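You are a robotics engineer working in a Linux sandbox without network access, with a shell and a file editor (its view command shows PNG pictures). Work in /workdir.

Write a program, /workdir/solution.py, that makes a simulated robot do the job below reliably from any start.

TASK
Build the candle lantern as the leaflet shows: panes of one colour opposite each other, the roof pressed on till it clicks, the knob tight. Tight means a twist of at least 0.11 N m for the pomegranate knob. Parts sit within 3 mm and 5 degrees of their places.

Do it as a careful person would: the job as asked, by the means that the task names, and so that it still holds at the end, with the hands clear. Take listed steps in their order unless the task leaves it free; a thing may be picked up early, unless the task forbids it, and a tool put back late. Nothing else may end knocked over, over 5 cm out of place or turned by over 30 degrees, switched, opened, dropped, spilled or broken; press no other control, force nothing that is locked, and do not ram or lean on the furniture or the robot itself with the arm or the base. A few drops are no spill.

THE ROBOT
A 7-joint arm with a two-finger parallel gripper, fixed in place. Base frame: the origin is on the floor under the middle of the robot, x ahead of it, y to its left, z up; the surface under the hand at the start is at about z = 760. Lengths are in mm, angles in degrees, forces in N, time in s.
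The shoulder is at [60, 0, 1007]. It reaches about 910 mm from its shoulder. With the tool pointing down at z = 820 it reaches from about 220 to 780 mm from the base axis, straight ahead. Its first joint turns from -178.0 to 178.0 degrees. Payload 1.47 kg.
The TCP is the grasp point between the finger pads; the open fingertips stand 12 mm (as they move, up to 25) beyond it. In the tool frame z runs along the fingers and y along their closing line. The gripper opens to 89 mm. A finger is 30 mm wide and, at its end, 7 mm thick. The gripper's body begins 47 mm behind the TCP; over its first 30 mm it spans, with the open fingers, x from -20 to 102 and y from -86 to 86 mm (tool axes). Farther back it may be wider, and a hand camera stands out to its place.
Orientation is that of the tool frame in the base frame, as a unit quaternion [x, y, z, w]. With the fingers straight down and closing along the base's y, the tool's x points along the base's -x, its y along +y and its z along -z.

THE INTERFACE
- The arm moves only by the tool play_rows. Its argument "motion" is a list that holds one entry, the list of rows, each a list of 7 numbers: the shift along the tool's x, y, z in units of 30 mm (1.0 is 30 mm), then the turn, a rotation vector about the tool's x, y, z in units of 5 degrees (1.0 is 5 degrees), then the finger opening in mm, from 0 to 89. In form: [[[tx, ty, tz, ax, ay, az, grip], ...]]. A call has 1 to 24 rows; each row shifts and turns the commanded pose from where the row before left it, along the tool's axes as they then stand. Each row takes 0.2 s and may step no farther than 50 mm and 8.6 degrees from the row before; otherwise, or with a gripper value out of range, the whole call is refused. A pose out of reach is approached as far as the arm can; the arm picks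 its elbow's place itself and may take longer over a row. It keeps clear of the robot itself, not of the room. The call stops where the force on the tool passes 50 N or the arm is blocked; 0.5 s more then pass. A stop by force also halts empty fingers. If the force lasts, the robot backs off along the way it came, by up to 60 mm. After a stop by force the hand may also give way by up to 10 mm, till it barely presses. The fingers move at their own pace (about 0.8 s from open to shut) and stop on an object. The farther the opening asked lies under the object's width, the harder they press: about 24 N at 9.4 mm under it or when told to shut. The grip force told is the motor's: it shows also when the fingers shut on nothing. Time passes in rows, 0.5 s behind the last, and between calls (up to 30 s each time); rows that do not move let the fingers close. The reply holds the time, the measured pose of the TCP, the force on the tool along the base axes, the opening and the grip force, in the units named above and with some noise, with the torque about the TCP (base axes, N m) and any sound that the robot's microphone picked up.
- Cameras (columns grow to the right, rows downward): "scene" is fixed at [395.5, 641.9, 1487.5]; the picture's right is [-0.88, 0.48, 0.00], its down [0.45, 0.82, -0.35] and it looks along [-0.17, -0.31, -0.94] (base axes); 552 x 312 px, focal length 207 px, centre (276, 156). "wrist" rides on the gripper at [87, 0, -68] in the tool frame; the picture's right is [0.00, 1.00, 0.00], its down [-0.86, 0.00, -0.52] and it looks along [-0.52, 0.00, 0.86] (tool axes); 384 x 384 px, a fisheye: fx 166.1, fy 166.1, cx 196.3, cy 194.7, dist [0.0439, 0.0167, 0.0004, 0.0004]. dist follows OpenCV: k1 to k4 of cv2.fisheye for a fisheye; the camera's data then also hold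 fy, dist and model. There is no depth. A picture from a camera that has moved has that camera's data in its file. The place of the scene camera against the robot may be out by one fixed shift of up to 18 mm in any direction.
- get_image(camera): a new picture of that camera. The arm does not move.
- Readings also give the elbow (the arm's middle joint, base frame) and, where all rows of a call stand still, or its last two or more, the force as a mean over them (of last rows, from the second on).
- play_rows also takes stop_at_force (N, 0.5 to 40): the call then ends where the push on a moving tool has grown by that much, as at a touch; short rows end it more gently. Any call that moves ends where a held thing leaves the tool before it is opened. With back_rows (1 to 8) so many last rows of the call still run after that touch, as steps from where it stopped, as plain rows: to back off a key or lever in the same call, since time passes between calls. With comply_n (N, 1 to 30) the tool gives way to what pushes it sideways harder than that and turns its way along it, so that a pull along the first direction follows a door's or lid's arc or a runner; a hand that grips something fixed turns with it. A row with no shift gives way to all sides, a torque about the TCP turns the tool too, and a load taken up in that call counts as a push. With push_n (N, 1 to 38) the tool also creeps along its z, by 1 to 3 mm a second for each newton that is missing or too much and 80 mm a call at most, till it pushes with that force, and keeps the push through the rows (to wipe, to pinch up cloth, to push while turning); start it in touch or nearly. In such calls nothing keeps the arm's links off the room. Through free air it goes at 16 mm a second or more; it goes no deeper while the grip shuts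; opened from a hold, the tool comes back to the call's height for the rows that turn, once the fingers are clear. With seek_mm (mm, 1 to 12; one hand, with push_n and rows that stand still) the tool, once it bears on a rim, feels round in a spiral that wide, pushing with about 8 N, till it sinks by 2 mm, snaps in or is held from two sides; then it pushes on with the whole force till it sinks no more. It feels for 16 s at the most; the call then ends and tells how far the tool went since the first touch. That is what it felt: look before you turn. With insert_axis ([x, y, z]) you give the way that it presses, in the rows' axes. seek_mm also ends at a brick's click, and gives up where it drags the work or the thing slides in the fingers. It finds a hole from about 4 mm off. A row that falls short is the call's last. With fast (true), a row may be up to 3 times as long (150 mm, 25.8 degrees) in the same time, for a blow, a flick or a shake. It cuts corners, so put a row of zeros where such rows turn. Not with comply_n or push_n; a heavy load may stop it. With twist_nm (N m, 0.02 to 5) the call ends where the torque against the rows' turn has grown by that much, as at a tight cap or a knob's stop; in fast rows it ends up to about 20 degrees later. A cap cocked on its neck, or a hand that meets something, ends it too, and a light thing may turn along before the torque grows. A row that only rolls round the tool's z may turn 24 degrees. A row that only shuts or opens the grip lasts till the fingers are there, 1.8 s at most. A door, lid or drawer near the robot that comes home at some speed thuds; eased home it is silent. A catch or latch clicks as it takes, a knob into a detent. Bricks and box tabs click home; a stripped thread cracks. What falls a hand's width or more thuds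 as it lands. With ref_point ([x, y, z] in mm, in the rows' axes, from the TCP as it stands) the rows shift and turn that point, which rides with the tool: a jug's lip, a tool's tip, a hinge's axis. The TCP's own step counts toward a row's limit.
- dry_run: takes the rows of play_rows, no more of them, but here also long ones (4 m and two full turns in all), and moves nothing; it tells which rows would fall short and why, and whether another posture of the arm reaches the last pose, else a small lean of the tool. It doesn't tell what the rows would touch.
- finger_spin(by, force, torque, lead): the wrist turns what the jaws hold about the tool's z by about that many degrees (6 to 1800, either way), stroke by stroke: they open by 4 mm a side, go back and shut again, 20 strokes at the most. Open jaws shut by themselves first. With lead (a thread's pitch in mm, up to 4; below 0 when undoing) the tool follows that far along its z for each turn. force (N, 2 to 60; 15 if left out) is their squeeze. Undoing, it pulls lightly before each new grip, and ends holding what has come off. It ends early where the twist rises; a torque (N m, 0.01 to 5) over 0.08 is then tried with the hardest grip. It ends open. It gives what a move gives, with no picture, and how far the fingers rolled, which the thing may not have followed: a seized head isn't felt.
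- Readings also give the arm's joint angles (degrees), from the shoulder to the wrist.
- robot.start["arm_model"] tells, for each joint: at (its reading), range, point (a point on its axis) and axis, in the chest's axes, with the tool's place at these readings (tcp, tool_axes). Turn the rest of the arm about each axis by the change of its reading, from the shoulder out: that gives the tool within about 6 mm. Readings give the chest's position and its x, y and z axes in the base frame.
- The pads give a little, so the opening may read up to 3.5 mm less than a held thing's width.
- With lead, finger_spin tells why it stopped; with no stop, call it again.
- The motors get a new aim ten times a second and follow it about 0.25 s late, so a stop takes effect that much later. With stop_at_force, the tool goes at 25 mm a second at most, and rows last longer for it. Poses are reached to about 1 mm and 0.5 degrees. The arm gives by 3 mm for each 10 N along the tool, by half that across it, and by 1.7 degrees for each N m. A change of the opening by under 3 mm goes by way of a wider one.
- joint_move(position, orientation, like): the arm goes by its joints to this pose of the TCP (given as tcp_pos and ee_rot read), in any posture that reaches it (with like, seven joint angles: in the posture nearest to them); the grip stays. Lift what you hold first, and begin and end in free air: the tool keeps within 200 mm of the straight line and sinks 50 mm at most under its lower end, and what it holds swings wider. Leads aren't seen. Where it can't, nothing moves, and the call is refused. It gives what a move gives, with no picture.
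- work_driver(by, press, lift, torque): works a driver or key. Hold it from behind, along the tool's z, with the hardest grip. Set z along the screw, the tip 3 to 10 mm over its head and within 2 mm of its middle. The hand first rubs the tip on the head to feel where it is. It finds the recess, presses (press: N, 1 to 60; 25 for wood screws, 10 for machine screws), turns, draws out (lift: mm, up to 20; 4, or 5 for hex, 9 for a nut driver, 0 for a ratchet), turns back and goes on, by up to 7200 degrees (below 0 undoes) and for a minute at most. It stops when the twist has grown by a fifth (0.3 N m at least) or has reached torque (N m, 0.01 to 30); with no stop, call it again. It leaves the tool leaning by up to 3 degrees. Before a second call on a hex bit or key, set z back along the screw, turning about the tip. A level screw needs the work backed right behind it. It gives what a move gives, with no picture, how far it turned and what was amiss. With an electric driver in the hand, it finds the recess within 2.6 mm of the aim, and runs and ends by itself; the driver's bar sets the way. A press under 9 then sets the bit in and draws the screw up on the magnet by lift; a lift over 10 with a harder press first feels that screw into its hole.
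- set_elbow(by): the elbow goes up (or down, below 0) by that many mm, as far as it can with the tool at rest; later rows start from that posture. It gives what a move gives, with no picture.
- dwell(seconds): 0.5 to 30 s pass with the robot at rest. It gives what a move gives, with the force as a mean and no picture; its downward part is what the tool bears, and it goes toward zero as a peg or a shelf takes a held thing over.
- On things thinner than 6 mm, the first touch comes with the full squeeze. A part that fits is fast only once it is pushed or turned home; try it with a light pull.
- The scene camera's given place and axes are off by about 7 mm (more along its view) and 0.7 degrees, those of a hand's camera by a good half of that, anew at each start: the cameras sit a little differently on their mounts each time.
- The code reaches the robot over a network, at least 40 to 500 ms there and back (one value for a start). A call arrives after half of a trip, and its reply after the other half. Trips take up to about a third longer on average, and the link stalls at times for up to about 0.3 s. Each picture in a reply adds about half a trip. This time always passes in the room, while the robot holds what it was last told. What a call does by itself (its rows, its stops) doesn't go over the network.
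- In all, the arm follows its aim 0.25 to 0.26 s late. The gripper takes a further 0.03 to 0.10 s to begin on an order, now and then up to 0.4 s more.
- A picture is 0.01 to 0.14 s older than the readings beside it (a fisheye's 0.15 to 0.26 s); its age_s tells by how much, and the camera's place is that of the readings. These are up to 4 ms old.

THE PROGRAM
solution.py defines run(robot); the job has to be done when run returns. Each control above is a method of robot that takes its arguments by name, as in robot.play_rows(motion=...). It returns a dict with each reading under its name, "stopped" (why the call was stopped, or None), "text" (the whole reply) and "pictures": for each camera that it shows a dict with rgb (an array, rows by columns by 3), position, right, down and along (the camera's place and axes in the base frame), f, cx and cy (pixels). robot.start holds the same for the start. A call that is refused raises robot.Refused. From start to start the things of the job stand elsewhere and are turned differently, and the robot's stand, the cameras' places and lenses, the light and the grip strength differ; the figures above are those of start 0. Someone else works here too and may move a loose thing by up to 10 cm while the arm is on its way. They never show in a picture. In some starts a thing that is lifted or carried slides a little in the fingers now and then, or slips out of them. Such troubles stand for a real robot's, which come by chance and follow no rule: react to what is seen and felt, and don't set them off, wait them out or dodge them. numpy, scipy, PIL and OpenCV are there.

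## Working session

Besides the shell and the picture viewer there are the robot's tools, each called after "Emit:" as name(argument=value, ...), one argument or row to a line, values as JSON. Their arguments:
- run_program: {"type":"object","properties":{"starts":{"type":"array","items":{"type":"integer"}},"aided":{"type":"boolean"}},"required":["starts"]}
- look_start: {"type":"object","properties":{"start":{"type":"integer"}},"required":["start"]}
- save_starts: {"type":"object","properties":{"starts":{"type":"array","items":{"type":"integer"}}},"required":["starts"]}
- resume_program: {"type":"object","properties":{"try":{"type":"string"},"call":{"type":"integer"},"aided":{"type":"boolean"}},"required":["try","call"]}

Start 0 reads:
time_s: 0.0
tcp_pos: [6.2, 497.9, 1023.1]
ee_rot: [0.0, 1.0, 0.0, 0.0]
force: [0.5, 0.3, 0.2]
wrist_torque: [0.03, -0.02, 0.01]
gripper_width: 88.8
grip_force: 0.1
joint angles: [95.7, 4.3, 0.4, 102.5, 0.0, 73.1, -83.8]
elbow: [53.4, 77.6, 1297.1]
chest position: [-0.0, -0.0, 1007.0]
chest axes: [[1.0, 0.0004, 0.0], [-0.0004, 1.0, 0.0], [0.0, 0.0, 1.0]]
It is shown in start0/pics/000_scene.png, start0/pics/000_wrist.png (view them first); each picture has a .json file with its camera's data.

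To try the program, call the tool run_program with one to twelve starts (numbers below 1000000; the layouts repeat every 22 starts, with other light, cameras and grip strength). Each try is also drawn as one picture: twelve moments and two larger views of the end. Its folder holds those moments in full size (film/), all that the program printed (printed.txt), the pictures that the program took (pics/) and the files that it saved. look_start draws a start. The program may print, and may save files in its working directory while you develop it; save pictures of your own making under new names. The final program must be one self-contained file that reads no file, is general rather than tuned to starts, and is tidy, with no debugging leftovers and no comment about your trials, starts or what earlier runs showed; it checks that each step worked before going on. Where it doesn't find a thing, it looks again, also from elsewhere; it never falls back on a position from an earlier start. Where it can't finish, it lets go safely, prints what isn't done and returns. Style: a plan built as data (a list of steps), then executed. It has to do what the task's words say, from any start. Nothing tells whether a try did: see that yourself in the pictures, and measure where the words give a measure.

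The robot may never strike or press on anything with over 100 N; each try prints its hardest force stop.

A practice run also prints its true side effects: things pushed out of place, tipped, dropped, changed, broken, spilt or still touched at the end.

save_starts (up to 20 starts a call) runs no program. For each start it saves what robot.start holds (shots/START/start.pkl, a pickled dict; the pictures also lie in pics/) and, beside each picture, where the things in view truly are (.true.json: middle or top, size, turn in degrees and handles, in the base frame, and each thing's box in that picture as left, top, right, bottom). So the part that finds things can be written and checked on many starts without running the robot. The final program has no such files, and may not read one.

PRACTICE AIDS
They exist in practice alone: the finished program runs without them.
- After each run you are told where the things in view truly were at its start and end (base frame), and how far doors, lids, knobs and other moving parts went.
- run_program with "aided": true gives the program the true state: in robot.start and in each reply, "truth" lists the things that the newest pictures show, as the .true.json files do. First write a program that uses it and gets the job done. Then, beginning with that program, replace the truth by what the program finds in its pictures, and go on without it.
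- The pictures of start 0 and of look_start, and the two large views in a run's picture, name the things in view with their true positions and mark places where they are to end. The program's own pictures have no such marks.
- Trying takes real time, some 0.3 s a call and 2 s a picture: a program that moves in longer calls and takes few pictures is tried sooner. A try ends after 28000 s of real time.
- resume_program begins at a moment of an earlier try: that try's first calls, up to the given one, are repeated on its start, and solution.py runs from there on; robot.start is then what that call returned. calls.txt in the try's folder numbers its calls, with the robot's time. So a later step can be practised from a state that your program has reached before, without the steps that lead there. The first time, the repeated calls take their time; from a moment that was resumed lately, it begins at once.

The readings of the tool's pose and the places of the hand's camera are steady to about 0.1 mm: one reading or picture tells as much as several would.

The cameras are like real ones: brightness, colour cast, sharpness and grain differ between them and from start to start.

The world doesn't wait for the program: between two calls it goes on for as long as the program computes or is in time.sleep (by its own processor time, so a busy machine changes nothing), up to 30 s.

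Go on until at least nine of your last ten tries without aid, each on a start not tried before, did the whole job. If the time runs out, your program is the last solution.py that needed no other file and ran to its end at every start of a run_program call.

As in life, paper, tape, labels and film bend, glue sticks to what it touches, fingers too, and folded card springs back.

```bash
cd /workdir; ls -laR . | head -50; cat start0/pics/*.json; nproc; free -g; python3 -c "import cv2, scipy, numpy; print(cv2.__version__, scipy.__version__, numpy.__version__)"
```

```text
.:
total 16
drwxr-xr-x  4 agent agent 4096 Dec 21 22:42 .
drwxr-xr-x 22 root  root  4096 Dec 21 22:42 ..
drwxr-xr-x  2 agent agent 4096 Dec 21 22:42 pics
drwxr-xr-x  3 agent agent 4096 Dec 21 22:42 start0

./pics:
total 8
drwxr-xr-x 2 agent agent 4096 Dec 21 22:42 .
drwxr-xr-x 4 agent agent 4096 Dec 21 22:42 ..

./start0:
total 12
drwxr-xr-x 3 agent agent 4096 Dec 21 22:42 .
drwxr-xr-x 4 agent agent 4096 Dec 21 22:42 ..
drwxr-xr-x 2 agent agent 4096 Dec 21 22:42 pics

./start0/pics:
total 472
drwxr-xr-x 2 agent agent   4096 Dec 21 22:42 .
drwxr-xr-x 3 agent agent   4096 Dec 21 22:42 ..
-rw-r--r-- 1 agent agent    195 Jan  1  1970 000_scene.json
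-rw-r--r-- 1 agent agent 262961 Jan  1  1970 000_scene.png
-rw-r--r-- 1 agent agent    270 Jan  1  1970 000_wrist.json
-rw-r--r-- 1 agent agent 197068 Jan  1  1970 000_wrist.png
{"position": [395.5, 641.9, 1487.5], "right": [-0.8756, 0.4831, 0.0], "down": [0.452, 0.8193, -0.3526], "along": [-0.1704, -0.3088, -0.9358], "f": 206.7, "cx": 276.0, "cy": 156.0, "age_s": 0.031}{"position": [-81.2, 497.6, 1090.9], "right": [-0.0005, 1.0, -0.0005], "down": [0.8554, 0.0006, 0.5181], "along": [0.5181, -0.0001, -0.8554], "f": 166.1, "cx": 196.3, "cy": 194.7, "fy": 166.1, "dist": [0.0439, 0.0167, 0.0004, 0.0004], "model": "fisheye", "age_s": 0.226}2
               total        used        free      shared  buff/cache   available
Mem:               3           0           3           0           0           3
Swap:              0           0           0
4.12.0 1.16.1 2.3.5
```

View /workdir/start0/pics/000_scene.png

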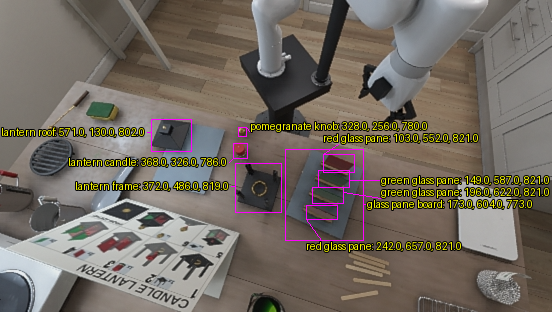

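View /workdir/start0/pics/000_wrist.png

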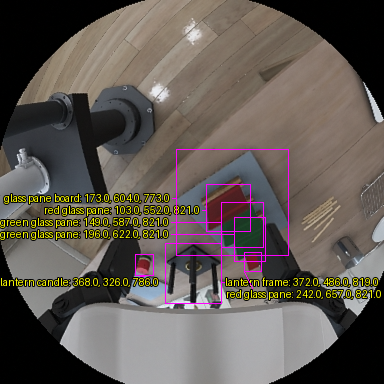

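```bash
cd /workdir; python3 -c "
import cv2
im=cv2.imread('start0/pics/000_scene.png'); print(im.shape)
c=im[180:312,0:260]; c=cv2.rotate(c,cv2.ROTATE_180); cv2.imwrite('pics/leaf.png',cv2.resize(c,None,fx=5,fy=5,interpolation=cv2.INTER_CUBIC))
"
```

```text
(312, 552, 3)
```

View /workdir/pics/leaf.png

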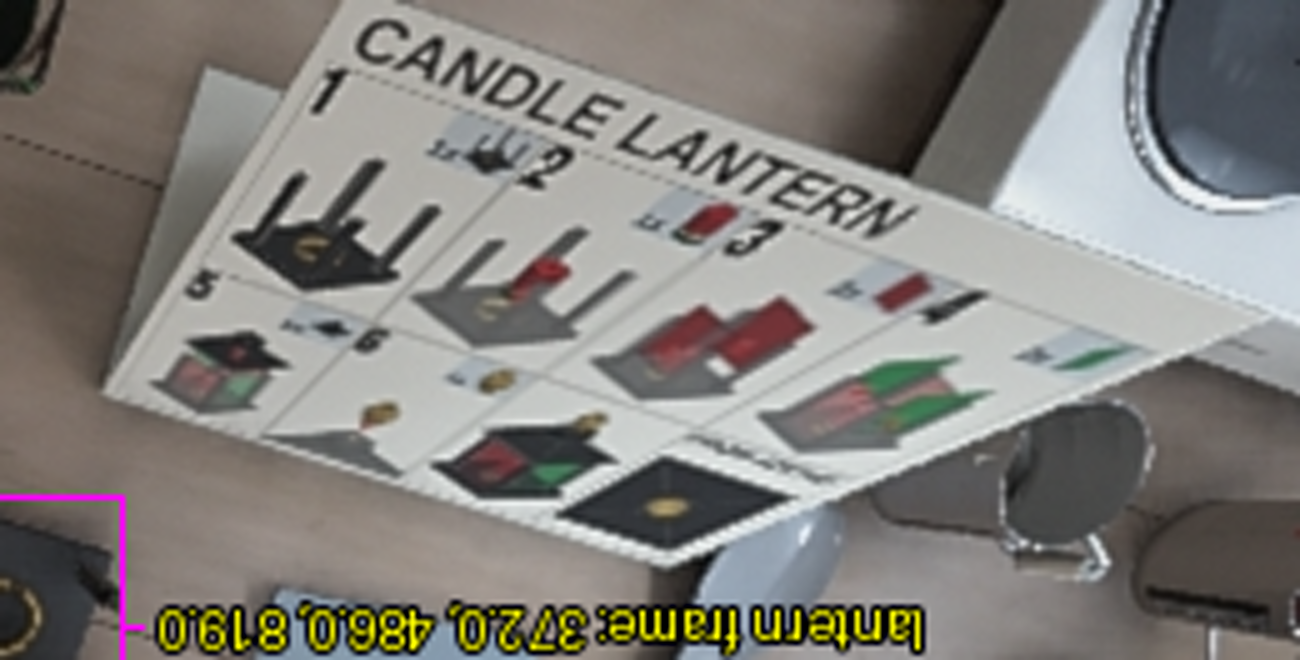

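Emit:
save_starts(
  starts=[0,1,2,3,4,5,6,7,8,9,10,11,12,13,14,15,16,17,18,19],
)

```text
shots/0: start.pkl, pics/000_scene.true.json, pics/000_wrist.true.json
shots/1: start.pkl, pics/000_scene.true.json, pics/000_wrist.true.json
shots/2: start.pkl, pics/000_scene.true.json, pics/000_wrist.true.json
shots/3: start.pkl, pics/000_scene.true.json, pics/000_wrist.true.json
shots/4: start.pkl, pics/000_scene.true.json, pics/000_wrist.true.json
shots/5: start.pkl, pics/000_scene.true.json, pics/000_wrist.true.json
shots/6: start.pkl, pics/000_scene.true.json, pics/000_wrist.true.json
shots/7: start.pkl, pics/000_scene.true.json, pics/000_wrist.true.json
shots/8: start.pkl, pics/000_scene.true.json, pics/000_wrist.true.json
shots/9: start.pkl, pics/000_scene.true.json, pics/000_wrist.true.json
shots/10: start.pkl, pics/000_scene.true.json, pics/000_wrist.true.json
shots/11: start.pkl, pics/000_scene.true.json, pics/000_wrist.true.json
shots/12: start.pkl, pics/000_scene.true.json, pics/000_wrist.true.json
shots/13: start.pkl, pics/000_scene.true.json, pics/000_wrist.true.json
shots/14: start.pkl, pics/000_scene.true.json, pics/000_wrist.true.json
shots/15: start.pkl, pics/000_scene.true.json, pics/000_wrist.true.json
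shots/16: start.pkl, pics/000_scene.true.json, pics/000_wrist.true.json
shots/17: start.pkl, pics/000_scene.true.json, pics/000_wrist.true.json
shots/18: start.pkl, pics/000_scene.true.json, pics/000_wrist.true.json
shots/19: start.pkl, pics/000_scene.true.json, pics/000_wrist.true.json
```

```bash
cd /workdir; ls shots/0 shots/0/pics; cat shots/0/pics/000_scene.true.json; echo; python3 -c "
import pickle
d=pickle.load(open('shots/0/start.pkl','rb'))
for k,v in d.items():
    if k=='pictures':
        for c,p in v.items(): print(c,{a:(b if a!='rgb' else b.shape) for a,b in p.items()})
    else: print(k,v)
"
```

```text
shots/0:
pics
start.pkl

shots/0/pics:
000_scene.json
000_scene.png
000_scene.true.json
000_wrist.json
000_wrist.png
000_wrist.true.json
{"time_s": 0.0, "things": [{"name": "lantern frame", "centre": [372.0, 486.0, 819.0], "size": [125.0, 125.0, 119.0], "yaw": -136.0, "tilt": 0, "foot_top_z": [760.0, 879.0], "box": [235, 163, 281, 212]}, {"name": "lantern candle", "centre": [368.0, 326.0, 786.0], "size": [40.0, 40.0, 52.0], "yaw": -156.0, "tilt": 0, "foot_top_z": [760.0, 812.0], "box": [233, 143, 247, 158]}, {"name": "red glass pane", "centre": [103.0, 552.0, 821.0], "size": [84.0, 3.0, 104.0], "yaw": -53.0, "tilt": 0, "foot_top_z": [769.0, 873.0], "box": [323, 154, 354, 172]}, {"name": "green glass pane", "centre": [149.0, 587.0, 821.0], "size": [84.0, 3.0, 104.0], "yaw": -53.0, "tilt": 0, "foot_top_z": [769.0, 873.0], "box": [318, 170, 349, 187]}, {"name": "red glass pane", "centre": [242.0, 657.0, 821.0], "size": [84.0, 3.0, 104.0], "yaw": -53.0, "tilt": 0, "foot_top_z": [769.0, 873.0], "box": [306, 205, 337, 219]}, {"name": "green glass pane", "centre": [196.0, 622.0, 821.0], "size": [84.0, 3.0, 104.0], "yaw": -53.0, "tilt": 0, "foot_top_z": [769.0,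 873.0], "box": [312, 187, 343, 203]}, {"name": "lantern roof", "centre": [571.0, 130.0, 802.0], "size": [120.0, 120.0, 66.0], "yaw": -38.0, "tilt": 0, "foot_top_z": [769.0, 835.0], "box": [151, 119, 191, 151]}, {"name": "pomegranate knob", "centre": [328.0, 256.0, 780.0], "size": [30.0, 30.0, 40.0], "yaw": 146.0, "tilt": 0, "foot_top_z": [760.0, 800.0], "box": [238, 127, 246, 136]}, {"name": "glass pane board", "centre": [173.0, 604.0, 773.0], "size": [200.0, 260.0, 27.0], "yaw": -53.0, "tilt": 0, "foot_top_z": [760.0, 787.0], "box": [285, 149, 363, 240]}]}
stopped None
text time_s: 0.0
tcp_pos: [6.2, 497.9, 1023.1]
ee_rot: [0.0, 1.0, 0.0, 0.0]
force: [0.5, 0.3, 0.2]
wrist_torque: [0.03, -0.02, 0.01]
gripper_width: 88.8
grip_force: 0.1
joint angles: [95.7, 4.3, 0.4, 102.5, 0.0, 73.1, -83.8]
elbow: [53.4, 77.6, 1297.1]
chest position: [-0.0, -0.0, 1007.0]
chest axes: [[1.0, 0.0004, 0.0], [-0.0004, 1.0, 0.0], [0.0, 0.0, 1.0]]
time_s 0.0
tcp_pos [6.2, 497.9, 1023.1]
ee_rot [0.0, 1.0, 0.0, 0.0]
force [0.5, 0.3, 0.2]
wrist_torque [0.03, -0.02, 0.01]
gripper_width 88.8
grip_force 0.1
joint angles [95.7, 4.3, 0.4, 102.5, 0.0, 73.1, -83.8]
elbow [53.4, 77.6, 1297.1]
chest position [-0.0, -0.0, 1007.0]
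chest axes [[1.0, 0.0004, 0.0], [-0.0004, 1.0, 0.0], [0.0, 0.0, 1.0]]
scene {'position': array([ 395.5,  641.9, 1487.5]), 'right': array([-0.8756,  0.4831,  0.    ]), 'down': array([ 0.452 ,  0.8193, -0.3526]), 'along': array([-0.1704, -0.3088, -0.9358]), 'f': 206.7, 'cx': 276.0, 'cy': 156.0, 'age_s': 0.031, 'rgb': (312, 552, 3)}
wrist {'position': array([ -81.2,  497.6, 1090.9]), 'right': array([-5.e-04,  1.e+00, -5.e-04]), 'down': array([8.554e-01, 6.000e-04, 5.181e-01]), 'along': array([ 5.181e-01, -1.000e-04, -8.554e-01]), 'f': 166.1, 'cx': 196.3, 'cy': 194.7, 'fy': 166.1, 'dist': array([0.0439, 0.0167, 0.0004, 0.0004]), 'model': 'fisheye', 'age_s': 0.226, 'rgb': (384, 384, 3)}
arm_model {'at': [95.72, 4.34, 0.44, 102.54, -0.04, 73.12, -83.85], 'range': [[-175.0, 175.0], [-116.0, 118.0], [-175.0, 175.0], [-3.0, 181.0], [-175.0, 175.0], [-95.0, 178.0], [-175.0, 175.0]], 'point': [[60.0, 0.0, 0.0], [60.0, 0.0, 0.0], [57.8, 22.1, 292.2], [52.2, 74.1, 288.2], [14.5, 422.3, 262.9], [14.5, 422.3, 262.9], [6.4, 497.9, 165.9]], 'axis': [[0.0, 0.0, 1.0], [-0.995, -0.0997, 0.0], [-0.0075, 0.0753, 0.9971], [-0.9942, -0.1074, 0.0006], [-0.1029, 0.9514, -0.2904], [-0.9942, -0.1076, -0.0001], [0.0001, 0.0001, -1.0]], 'slides': [False, False, False, False, False, False, False], 'tcp': [6.4, 497.9, 16.1], 'tool_axes': [[-1.0, -0.0004, -0.0001], [-0.0004, 1.0, 0.0001], [0.0001, 0.0001, -1.0]]}
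```

Emit:
save_starts(
  starts=[20,21,22,23,24,25,26,27,28,29,30,31,32,33,34,35,36,37,38,39],
)

```text
shots/20: start.pkl, pics/000_scene.true.json, pics/000_wrist.true.json
shots/21: start.pkl, pics/000_scene.true.json, pics/000_wrist.true.json
shots/22: start.pkl, pics/000_scene.true.json, pics/000_wrist.true.json
shots/23: start.pkl, pics/000_scene.true.json, pics/000_wrist.true.json
shots/24: start.pkl, pics/000_scene.true.json, pics/000_wrist.true.json
shots/25: start.pkl, pics/000_scene.true.json, pics/000_wrist.true.json
shots/26: start.pkl, pics/000_scene.true.json, pics/000_wrist.true.json
shots/27: start.pkl, pics/000_scene.true.json, pics/000_wrist.true.json
shots/28: start.pkl, pics/000_scene.true.json, pics/000_wrist.true.json
shots/29: start.pkl, pics/000_scene.true.json, pics/000_wrist.true.json
shots/30: start.pkl, pics/000_scene.true.json, pics/000_wrist.true.json
shots/31: start.pkl, pics/000_scene.true.json, pics/000_wrist.true.json
shots/32: start.pkl, pics/000_scene.true.json, pics/000_wrist.true.json
shots/33: start.pkl, pics/000_scene.true.json, pics/000_wrist.true.json
shots/34: start.pkl, pics/000_scene.true.json, pics/000_wrist.true.json
shots/35: start.pkl, pics/000_scene.true.json, pics/000_wrist.true.json
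shots/36: start.pkl, pics/000_scene.true.json, pics/000_wrist.true.json
shots/37: start.pkl, pics/000_scene.true.json, pics/000_wrist.true.json
shots/38: start.pkl, pics/000_scene.true.json, pics/000_wrist.true.json
shots/39: start.pkl, pics/000_scene.true.json, pics/000_wrist.true.json
```

```bash
cd /workdir; cat > tmp_list.py <<'E'
import pickle,json,cv2,numpy as np
for s in range(24):
    d=pickle.load(open(f'shots/{s}/start.pkl','rb'))
    t=json.load(open(f'shots/{s}/pics/000_scene.true.json'))
    p=d['pictures']['scene']
    print(s,d['tcp_pos'],d['ee_rot'],d['chest position'],'cam',p['position'],p['along'],p['f'],p['rgb'].shape, d['pictures']['wrist']['f'])
    for x in t['things']: print('    ',x['name'],x['centre'],x['size'],x['yaw'],x['tilt'],x['foot_top_z'])
for k in range(4):
    ims=[]
    for s in range(k*6,k*6+6):
        d=pickle.load(open(f'shots/{s}/start.pkl','rb'))
        im=cv2.resize(d['pictures']['scene']['rgb'][:,:,::-1],None,fx=1.5,fy=1.5,interpolation=cv2.INTER_CUBIC)
        cv2.putText(im,str(s),(10,30),0,1,(0,255,255),2)
        ims.append(im)
    cv2.imwrite(f'pics/m{k}.png',np.vstack([np.hstack(ims[i:i+2]) for i in (0,2,4)]))
E
python3 tmp_list.py
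```

```text
0 [6.2, 497.9, 1023.1] [0.0, 1.0, 0.0, 0.0] [-0.0, -0.0, 1007.0] cam [ 395.5  641.9 1487.5] [-0.1704 -0.3088 -0.9358] 206.7 (312, 552, 3) 166.1
     lantern frame [372.0, 486.0, 819.0] [125.0, 125.0, 119.0] -136.0 0 [760.0, 879.0]
     lantern candle [368.0, 326.0, 786.0] [40.0, 40.0, 52.0] -156.0 0 [760.0, 812.0]
     red glass pane [103.0, 552.0, 821.0] [84.0, 3.0, 104.0] -53.0 0 [769.0, 873.0]
     green glass pane [149.0, 587.0, 821.0] [84.0, 3.0, 104.0] -53.0 0 [769.0, 873.0]
     red glass pane [242.0, 657.0, 821.0] [84.0, 3.0, 104.0] -53.0 0 [769.0, 873.0]
     green glass pane [196.0, 622.0, 821.0] [84.0, 3.0, 104.0] -53.0 0 [769.0, 873.0]
     lantern roof [571.0, 130.0, 802.0] [120.0, 120.0, 66.0] -38.0 0 [769.0, 835.0]
     pomegranate knob [328.0, 256.0, 780.0] [30.0, 30.0, 40.0] 146.0 0 [760.0, 800.0]
     glass pane board [173.0, 604.0, 773.0] [200.0, 260.0, 27.0] -53.0 0 [760.0, 787.0]
1 [442.9, 298.3, 1038.2] [0.0, 1.0, 0.0, 0.0] [-0.1, -0.2, 1007.0] cam [ 389.1  489.1 1330.9] [-0.4195 -0.4169 -0.8064] 167.3 (312, 552, 3) 166.1
     lantern frame [360.0, 464.0, 819.0] [125.0, 125.0, 119.0] 113.0 0 [760.0, 879.0]
     lantern candle [353.0, 290.0, 786.0] [40.0, 40.0, 52.0] -113.0 0 [760.0, 812.0]
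     red glass pane [112.0, 543.0, 821.0] [84.0, 3.0, 104.0] -49.0 0 [769.0, 873.0]
     green glass pane [156.0, 581.0, 821.0] [84.0, 3.0, 104.0] -49.0 0 [769.0, 873.0]
     red glass pane [243.0, 658.0, 821.0] [84.0, 3.0, 104.0] -49.0 0 [769.0, 873.0]
     green glass pane [200.0, 620.0, 821.0] [84.0, 3.0, 104.0] -49.0 0 [769.0, 873.0]
     lantern roof [562.0, 304.0, 802.0] [120.0, 120.0, 66.0] 116.0 0 [769.0, 835.0]
     pomegranate knob [210.0, 346.0, 780.0] [30.0, 30.0, 40.0] 79.0 0 [760.0, 800.0]
     lantern roof board [559.0, 226.0, 764.0] [200.0, 260.0, 9.0] -50.0 0 [760.0, 769.0]
     lantern leaflet [703.0, 516.0, 893.0] [420.0, 193.0, 265.0] -48.0 0 [760.0, 1025.0]
2 [39.0, 363.1, 1108.5] [0.0, 1.0, 0.0, 0.0] [-0.0, 0.0, 1006.9] cam [ 211.2  644.  1488. ] [-0.3347 -0.2272 -0.9145] 193.8 (312, 552, 3) 166.1
     lantern frame [278.0, 380.0, 819.0] [125.0, 125.0, 119.0] -178.0 0 [760.0, 879.0]
     lantern candle [425.0, 340.0, 786.0] [40.0, 40.0, 52.0] 102.0 0 [760.0, 812.0]
     red glass pane [80.0, 545.0, 821.0] [84.0, 3.0, 104.0] -46.0 0 [769.0, 873.0]
     green glass pane [122.0, 585.0, 821.0] [84.0, 3.0, 104.0] -46.0 0 [769.0, 873.0]
     red glass pane [205.0, 666.0, 821.0] [84.0, 3.0, 104.0] -46.0 0 [769.0, 873.0]
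     green glass pane [164.0, 626.0, 821.0] [84.0, 3.0, 104.0] -46.0 0 [769.0, 873.0]
     lantern roof [491.0, 197.0, 802.0] [120.0, 120.0, 66.0] -49.0 0 [769.0, 835.0]
     pomegranate knob [322.0, 241.0, 780.0] [30.0, 30.0, 40.0] -158.0 0 [760.0, 800.0]
     glass pane board [143.0, 606.0, 773.0] [200.0, 260.0, 27.0] -46.0 0 [760.0, 787.0]
3 [413.7, 207.7, 1062.1] [0.0, 1.0, 0.0, 0.0] [-0.1, 0.2, 1007.0] cam [  64.1  500.7 1330. ] [ 0.5392  0.0265 -0.8418] 200.5 (312, 552, 3) 166.1
     lantern frame [331.0, 533.0, 819.0] [125.0, 125.0, 119.0] 137.0 0 [760.0, 879.0]
     lantern candle [175.0, 461.0, 786.0] [40.0, 40.0, 52.0] -96.0 0 [760.0, 812.0]
     red glass pane [49.0, 601.0, 821.0] [84.0, 3.0, 104.0] -55.0 0 [769.0, 873.0]
     green glass pane [97.0, 634.0, 821.0] [84.0, 3.0, 104.0] -55.0 0 [769.0, 873.0]
     red glass pane [192.0, 700.0, 821.0] [84.0, 3.0, 104.0] -55.0 0 [769.0, 873.0]
     green glass pane [145.0, 667.0, 821.0] [84.0, 3.0, 104.0] -55.0 0 [769.0, 873.0]
     lantern roof [431.0, 347.0, 802.0] [120.0, 120.0, 66.0] -132.0 0 [769.0, 835.0]
     pomegranate knob [359.0, 234.0, 789.0] [30.0, 30.0, 40.0] -74.0 0 [769.0, 809.0]
     lantern roof board [436.0, 326.0, 764.0] [200.0, 260.0, 9.0] -48.0 0 [760.0, 769.0]
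     spoon rest [703.0, 322.0, 774.0] [218.0, 95.0, 28.0] 39.0 0 [760.0, 788.0]Traceback (most recent call last):
  File "/workdir/tmp_list.py", line 7, in <module>
    for x in t['things']: print('    ',x['name'],x['centre'],x['size'],x['yaw'],x['tilt'],x['foot_top_z'])
                                                             ~^^^^^^^^
KeyError: 'size'
```

View /workdir/pics/m0.png

```text
The path /workdir/pics/m0.png does not exist. Please provide a valid path.
```

```bash
cd /workdir; cat > tmp_list.py <<'E'
import pickle,json,cv2,numpy as np
for s in range(22):
    d=pickle.load(open(f'shots/{s}/start.pkl','rb'))
    t=json.load(open(f'shots/{s}/pics/000_scene.true.json'))
    p=d['pictures']['scene']
    print(s,d['tcp_pos'],d['ee_rot'],'cam',p['position'],p['f'],d['pictures']['wrist']['f'])
    o=[]
    for x in t['things']:
        if any(k in x['name'] for k in ('lantern','pane','knob')):
            n=x['name'].replace('lantern ','').replace('glass ','').replace('pomegranate ','')
            o.append(f"{n}{[int(v) for v in x['centre']]}{int(x['yaw'])}"+(str(x['size']) if 'pane' in n and s%5==0 and 0 else ''))
    print('   ',' '.join(o))
sz={}
for s in range(40):
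    for c in('scene','wrist'):
        for x in json.load(open(f'shots/{s}/pics/000_{c}.true.json'))['things']:
            sz.setdefault(x['name'],set()).add((str(x.get('size')),str(x.get('foot_top_z'))))
for k,v in sz.items(): print(k,v if len(v)<4 else len(v))
for k in range(4):
    ims=[]
    for s in range(k*6,k*6+6):
        d=pickle.load(open(f'shots/{s}/start.pkl','rb'))
        im=cv2.resize(d['pictures']['scene']['rgb'][:,:,::-1],None,fx=1.5,fy=1.5,interpolation=cv2.INTER_CUBIC)
        cv2.putText(im,str(s),(10,30),0,1,(0,255,255),2)
        ims.append(im)
    cv2.imwrite(f'pics/m{k}.png',np.vstack([np.hstack(ims[i:i+2]) for i in (0,2,4)]))
E
python3 tmp_list.py
```

```text
0 [6.2, 497.9, 1023.1] [0.0, 1.0, 0.0, 0.0] cam [ 395.5  641.9 1487.5] 206.7 166.1
    frame[372, 486, 819]-136 candle[368, 326, 786]-156 red pane[103, 552, 821]-53 green pane[149, 587, 821]-53 red pane[242, 657, 821]-53 green pane[196, 622, 821]-53 roof[571, 130, 802]-38 knob[328, 256, 780]146 pane board[173, 604, 773]-53
1 [442.9, 298.3, 1038.2] [0.0, 1.0, 0.0, 0.0] cam [ 389.1  489.1 1330.9] 167.3 166.1
    frame[360, 464, 819]113 candle[353, 290, 786]-113 red pane[112, 543, 821]-49 green pane[156, 581, 821]-49 red pane[243, 658, 821]-49 green pane[200, 620, 821]-49 roof[562, 304, 802]116 knob[210, 346, 780]79 roof board[559, 226, 764]-50 leaflet[703, 516, 893]-48
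2 [39.0, 363.1, 1108.5] [0.0, 1.0, 0.0, 0.0] cam [ 211.2  644.  1488. ] 193.8 166.1
    frame[278, 380, 819]-178 candle[425, 340, 786]102 red pane[80, 545, 821]-46 green pane[122, 585, 821]-46 red pane[205, 666, 821]-46 green pane[164, 626, 821]-46 roof[491, 197, 802]-49 knob[322, 241, 780]-158 pane board[143, 606, 773]-46
3 [413.7, 207.7, 1062.1] [0.0, 1.0, 0.0, 0.0] cam [  64.1  500.7 1330. ] 200.5 166.1
    frame[331, 533, 819]137 candle[175, 461, 786]-96 red pane[49, 601, 821]-55 green pane[97, 634, 821]-55 red pane[192, 700, 821]-55 green pane[145, 667, 821]-55 roof[431, 347, 802]-132 knob[359, 234, 789]-74 roof board[436, 326, 764]-48
4 [407.4, 321.6, 1078.9] [0.0, 1.0, 0.0, 0.0] cam [ 394.7  642.9 1487.4] 242.0 166.1
    frame[275, 403, 819]-58 candle[264, 556, 786]54 red pane[60, 612, 821]-40 green pane[98, 656, 821]-40 red pane[173, 744, 821]-40 green pane[135, 700, 821]-40 roof[541, 319, 802]-32 knob[611, 122, 780]-76 roof board[493, 324, 764]-43 leaflet[656, 598, 893]-41
5 [-84.0, 512.8, 1089.6] [0.0, 1.0, 0.0, 0.0] cam [ 215.9  495.2 1486.6] 234.2 166.1
    frame[253, 418, 819]-170 candle[288, 190, 786]137 red pane[7, 624, 821]-71 green pane[62, 643, 821]-71 red pane[171, 682, 821]-71 green pane[116, 662, 821]-71 roof[469, 284, 802]48 knob[378, 364, 789]-157 pane board[89, 653, 773]-71
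6 [371.9, 122.2, 1074.1] [0.0, 1.0, 0.0, 0.0] cam [ 394.1  491.2 1488.1] 227.0 166.1
    frame[325, 449, 819]-43 candle[298, 200, 786]-97 red pane[46, 530, 821]-45 green pane[87, 571, 821]-45 red pane[170, 652, 821]-45 green pane[129, 612, 821]-45 roof[524, 57, 793]-153 knob[219, 372, 780]-106 roof board[477, 306, 764]-45
7 [449.2, -97.0, 1047.6] [0.0, 1.0, 0.0, 0.0] cam [ 240.9  497.3 1496.5] 172.4 166.1
    frame[559, 287, 819]5 candle[419, 19, 795]-125 red pane[405, 509, 821]-93 green pane[463, 507, 821]-93 red pane[579, 501, 821]-93 green pane[521, 504, 821]-93 roof[526, 130, 800]-11 knob[450, 331, 780]-142 roof board[487, 19, 764]-98
8 [162.5, 486.5, 1103.6] [0.0, 1.0, 0.0, 0.0] cam [ 215.1  640.6 1488. ] 228.5 166.1
    frame[408, 193, 819]116 candle[337, -212, 790]74 red pane[356, 463, 821]-88 green pane[414, 466, 821]-88 red pane[530, 471, 821]-88 green pane[472, 468, 821]-88 roof[490, -100, 802]-82 knob[453, 39, 775]159 pane board[443, 467, 773]-88
9 [438.0, 257.8, 1044.0] [0.0, 1.0, 0.0, 0.0] cam [  46.3 -629.7 1335.8] 221.7 166.1
    frame[443, 158, 819]141 candle[379, 12, 786]-69 red pane[363, 401, 821]-88 green pane[421, 404, 821]-88 red pane[537, 409, 821]-88 green pane[479, 406, 821]-88 roof[504, -76, 802]156 knob[430, -211, 789]-29 pane board[450, 405, 773]-88
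10 [303.3, 381.8, 1024.6] [0.0, 1.0, 0.0, 0.0] cam [ 401.7  638.6 1328.5] 219.7 166.1
    frame[277, 343, 819]-43 candle[417, 121, 795]176 red pane[112, 478, 821]-36 green pane[146, 525, 821]-36 red pane[214, 619, 821]-36 green pane[180, 572, 821]-36 roof[498, 297, 802]5 knob[334, 231, 780]150 pane board[163, 548, 773]-36 roof board[508, 207, 764]-48 leaflet[672, 476, 893]-46
11 [97.9, 445.0, 1090.4] [0.0, 1.0, 0.0, 0.0] cam [ 389.5  639.3 1330.6] 186.6 166.1
    frame[423, 246, 819]0 candle[405, 22, 795]99 red pane[369, 454, 821]-74 green pane[425, 470, 821]-74 red pane[536, 501, 821]-74 green pane[481, 485, 821]-74 roof[380, -106, 802]-87 knob[390, 127, 780]-37
12 [105.9, 367.4, 1058.7] [0.0, 1.0, 0.0, 0.0] cam [ 391.7  496.3 1487.5] 203.4 166.1
    frame[358, 396, 819]-114 candle[426, 199, 790]-75 red pane[117, 606, 821]-30 green pane[146, 656, 821]-30 red pane[205, 756, 821]-30 green pane[175, 706, 821]-30 roof[556, 342, 802]113 knob[614, 211, 789]83 pane board[161, 681, 773]-30
13 [385.6, 369.2, 1068.5] [0.0, 1.0, 0.0, 0.0] cam [ 394.7 -479.7 1496.3] 220.1 166.1
    frame[297, 296, 819]-36 candle[386, 230, 786]134 red pane[97, 495, 821]-63 green pane[149, 522, 821]-63 red pane[252, 575, 821]-63 green pane[200, 549, 821]-63 roof[585, 51, 799]128 knob[444, 274, 775]18 roof board[520, 181, 764]-45 leaflet[685, 492, 893]-38 pane board[175, 535, 773]-63
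14 [-113.8, 418.3, 1060.9] [0.0, 1.0, 0.0, 0.0] cam [ 214.4  640.3 1328.3] 168.5 166.1
    frame[349, 503, 819]36 candle[438, 393, 795]-24 red pane[-13, 663, 821]-64 green pane[39, 689, 821]-64 red pane[143, 740, 821]-64 green pane[91, 715, 821]-64 roof[216, 403, 793]-45 knob[479, 146, 780]-51 pane board[65, 702, 773]-64
15 [219.8, 424.3, 1087.8] [0.0, 1.0, 0.0, 0.0] cam [ 402.3 -626.4 1501. ] 254.7 166.1
    frame[277, 365, 819]50 candle[325, 282, 780]-130 red pane[115, 592, 821]-70 green pane[170, 612, 821]-70 red pane[279, 652, 821]-70 green pane[224, 632, 821]-70 roof[531, 263, 802]154 knob[401, 389, 780]95 pane board[197, 622, 773]-70
16 [442.2, 219.4, 1015.1] [0.0, 1.0, 0.0, 0.0] cam [ 225.9  488.1 1329.4] 238.7 166.1
    frame[417, 200, 819]-147 candle[296, 62, 795]6 red pane[359, 448, 821]-98 green pane[416, 441, 821]-98 red pane[531, 425, 821]-98 green pane[474, 433, 821]-98 roof[475, 16, 802]66 knob[345, -144, 775]50 pane board[445, 437, 773]-98 roof board[424, -18, 764]-87 leaflet[793, 53, 893]-90
17 [458.0, 32.6, 1014.4] [0.0, 1.0, 0.0, 0.0] cam [ 219.8  489.  1328.3] 169.1 166.1
    frame[499, 186, 819]-1 candle[293, -197, 786]-125 red pane[364, 399, 821]-86 green pane[422, 403, 821]-86 red pane[537, 410, 821]-86 green pane[480, 406, 821]-86 roof[374, -22, 802]6 knob[372, 83, 780]114 roof board[483, -75, 764]-93 leaflet[801, 1, 893]-90 pane board[451, 405, 773]-86
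18 [444.2, 129.7, 1013.6] [0.0, 1.0, 0.0, 0.0] cam [  66.7  502.  1332. ] 218.7 166.1
    frame[404, 437, 819]-37 candle[459, 300, 790]150 red pane[154, 528, 821]-38 green pane[190, 574, 821]-38 red pane[261, 666, 821]-38 green pane[225, 620, 821]-38 roof[590, 74, 800]179 knob[322, 345, 780]7 roof board[542, 214, 764]-42
19 [232.2, 311.8, 1099.5] [0.0, 1.0, 0.0, 0.0] cam [ 216.3 -483.2 1492.3] 214.4 166.1
    frame[415, 129, 819]-32 candle[371, -20, 795]-37 red pane[380, 417, 821]-87 green pane[438, 420, 821]-87 red pane[554, 426, 821]-87 green pane[496, 423, 821]-87 roof[497, -90, 802]-103 knob[346, -170, 789]-107 pane board[467, 421, 773]-87
20 [458.0, 65.4, 1031.5] [0.0, 1.0, 0.0, 0.0] cam [ 237.9  495.9 1493.3] 193.6 166.1
    frame[417, 212, 819]71 candle[282, -119, 790]149 red pane[399, 411, 821]-86 green pane[457, 415, 821]-86 red pane[572, 423, 821]-86 green pane[515, 419, 821]-86 roof[389, -171, 799]179 knob[343, 74, 780]58 roof board[432, -42, 764]-90 leaflet[771, 69, 893]-84 pane board[486, 417, 773]-86
21 [181.1, 473.9, 1051.1] [0.0, 1.0, 0.0, 0.0] cam [ 392.8  494.9 1327.4] 238.2 166.1
    frame[316, 447, 819]-124 candle[218, 354, 786]158 red pane[121, 532, 821]-45 green pane[161, 573, 821]-45 red pane[243, 656, 821]-45 green pane[202, 615, 821]-45 roof[531, 311, 802]-136 knob[332, 300, 780]-111 pane board[182, 594, 773]-45
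lantern frame {('[125.0, 125.0, 119.0]', '[760.0, 879.0]')}
lantern candle 6
red glass pane {('[84.0, 3.0, 104.0]', '[769.0, 873.0]')}
green glass pane {('[84.0, 3.0, 104.0]', '[769.0, 873.0]')}
lantern roof 6
pomegranate knob 5
glass pane board {('[200.0, 260.0, 27.0]', '[760.0, 787.0]')}
lantern roof board {('[200.0, 260.0, 9.0]', '[760.0, 769.0]')}
lantern leaflet {('[420.0, 193.0, 265.0]', '[760.0, 1025.0]')}
spoon rest {('[218.0, 95.0, 28.0]', '[760.0, 788.0]')}
sponge {('None', 'None')}
```

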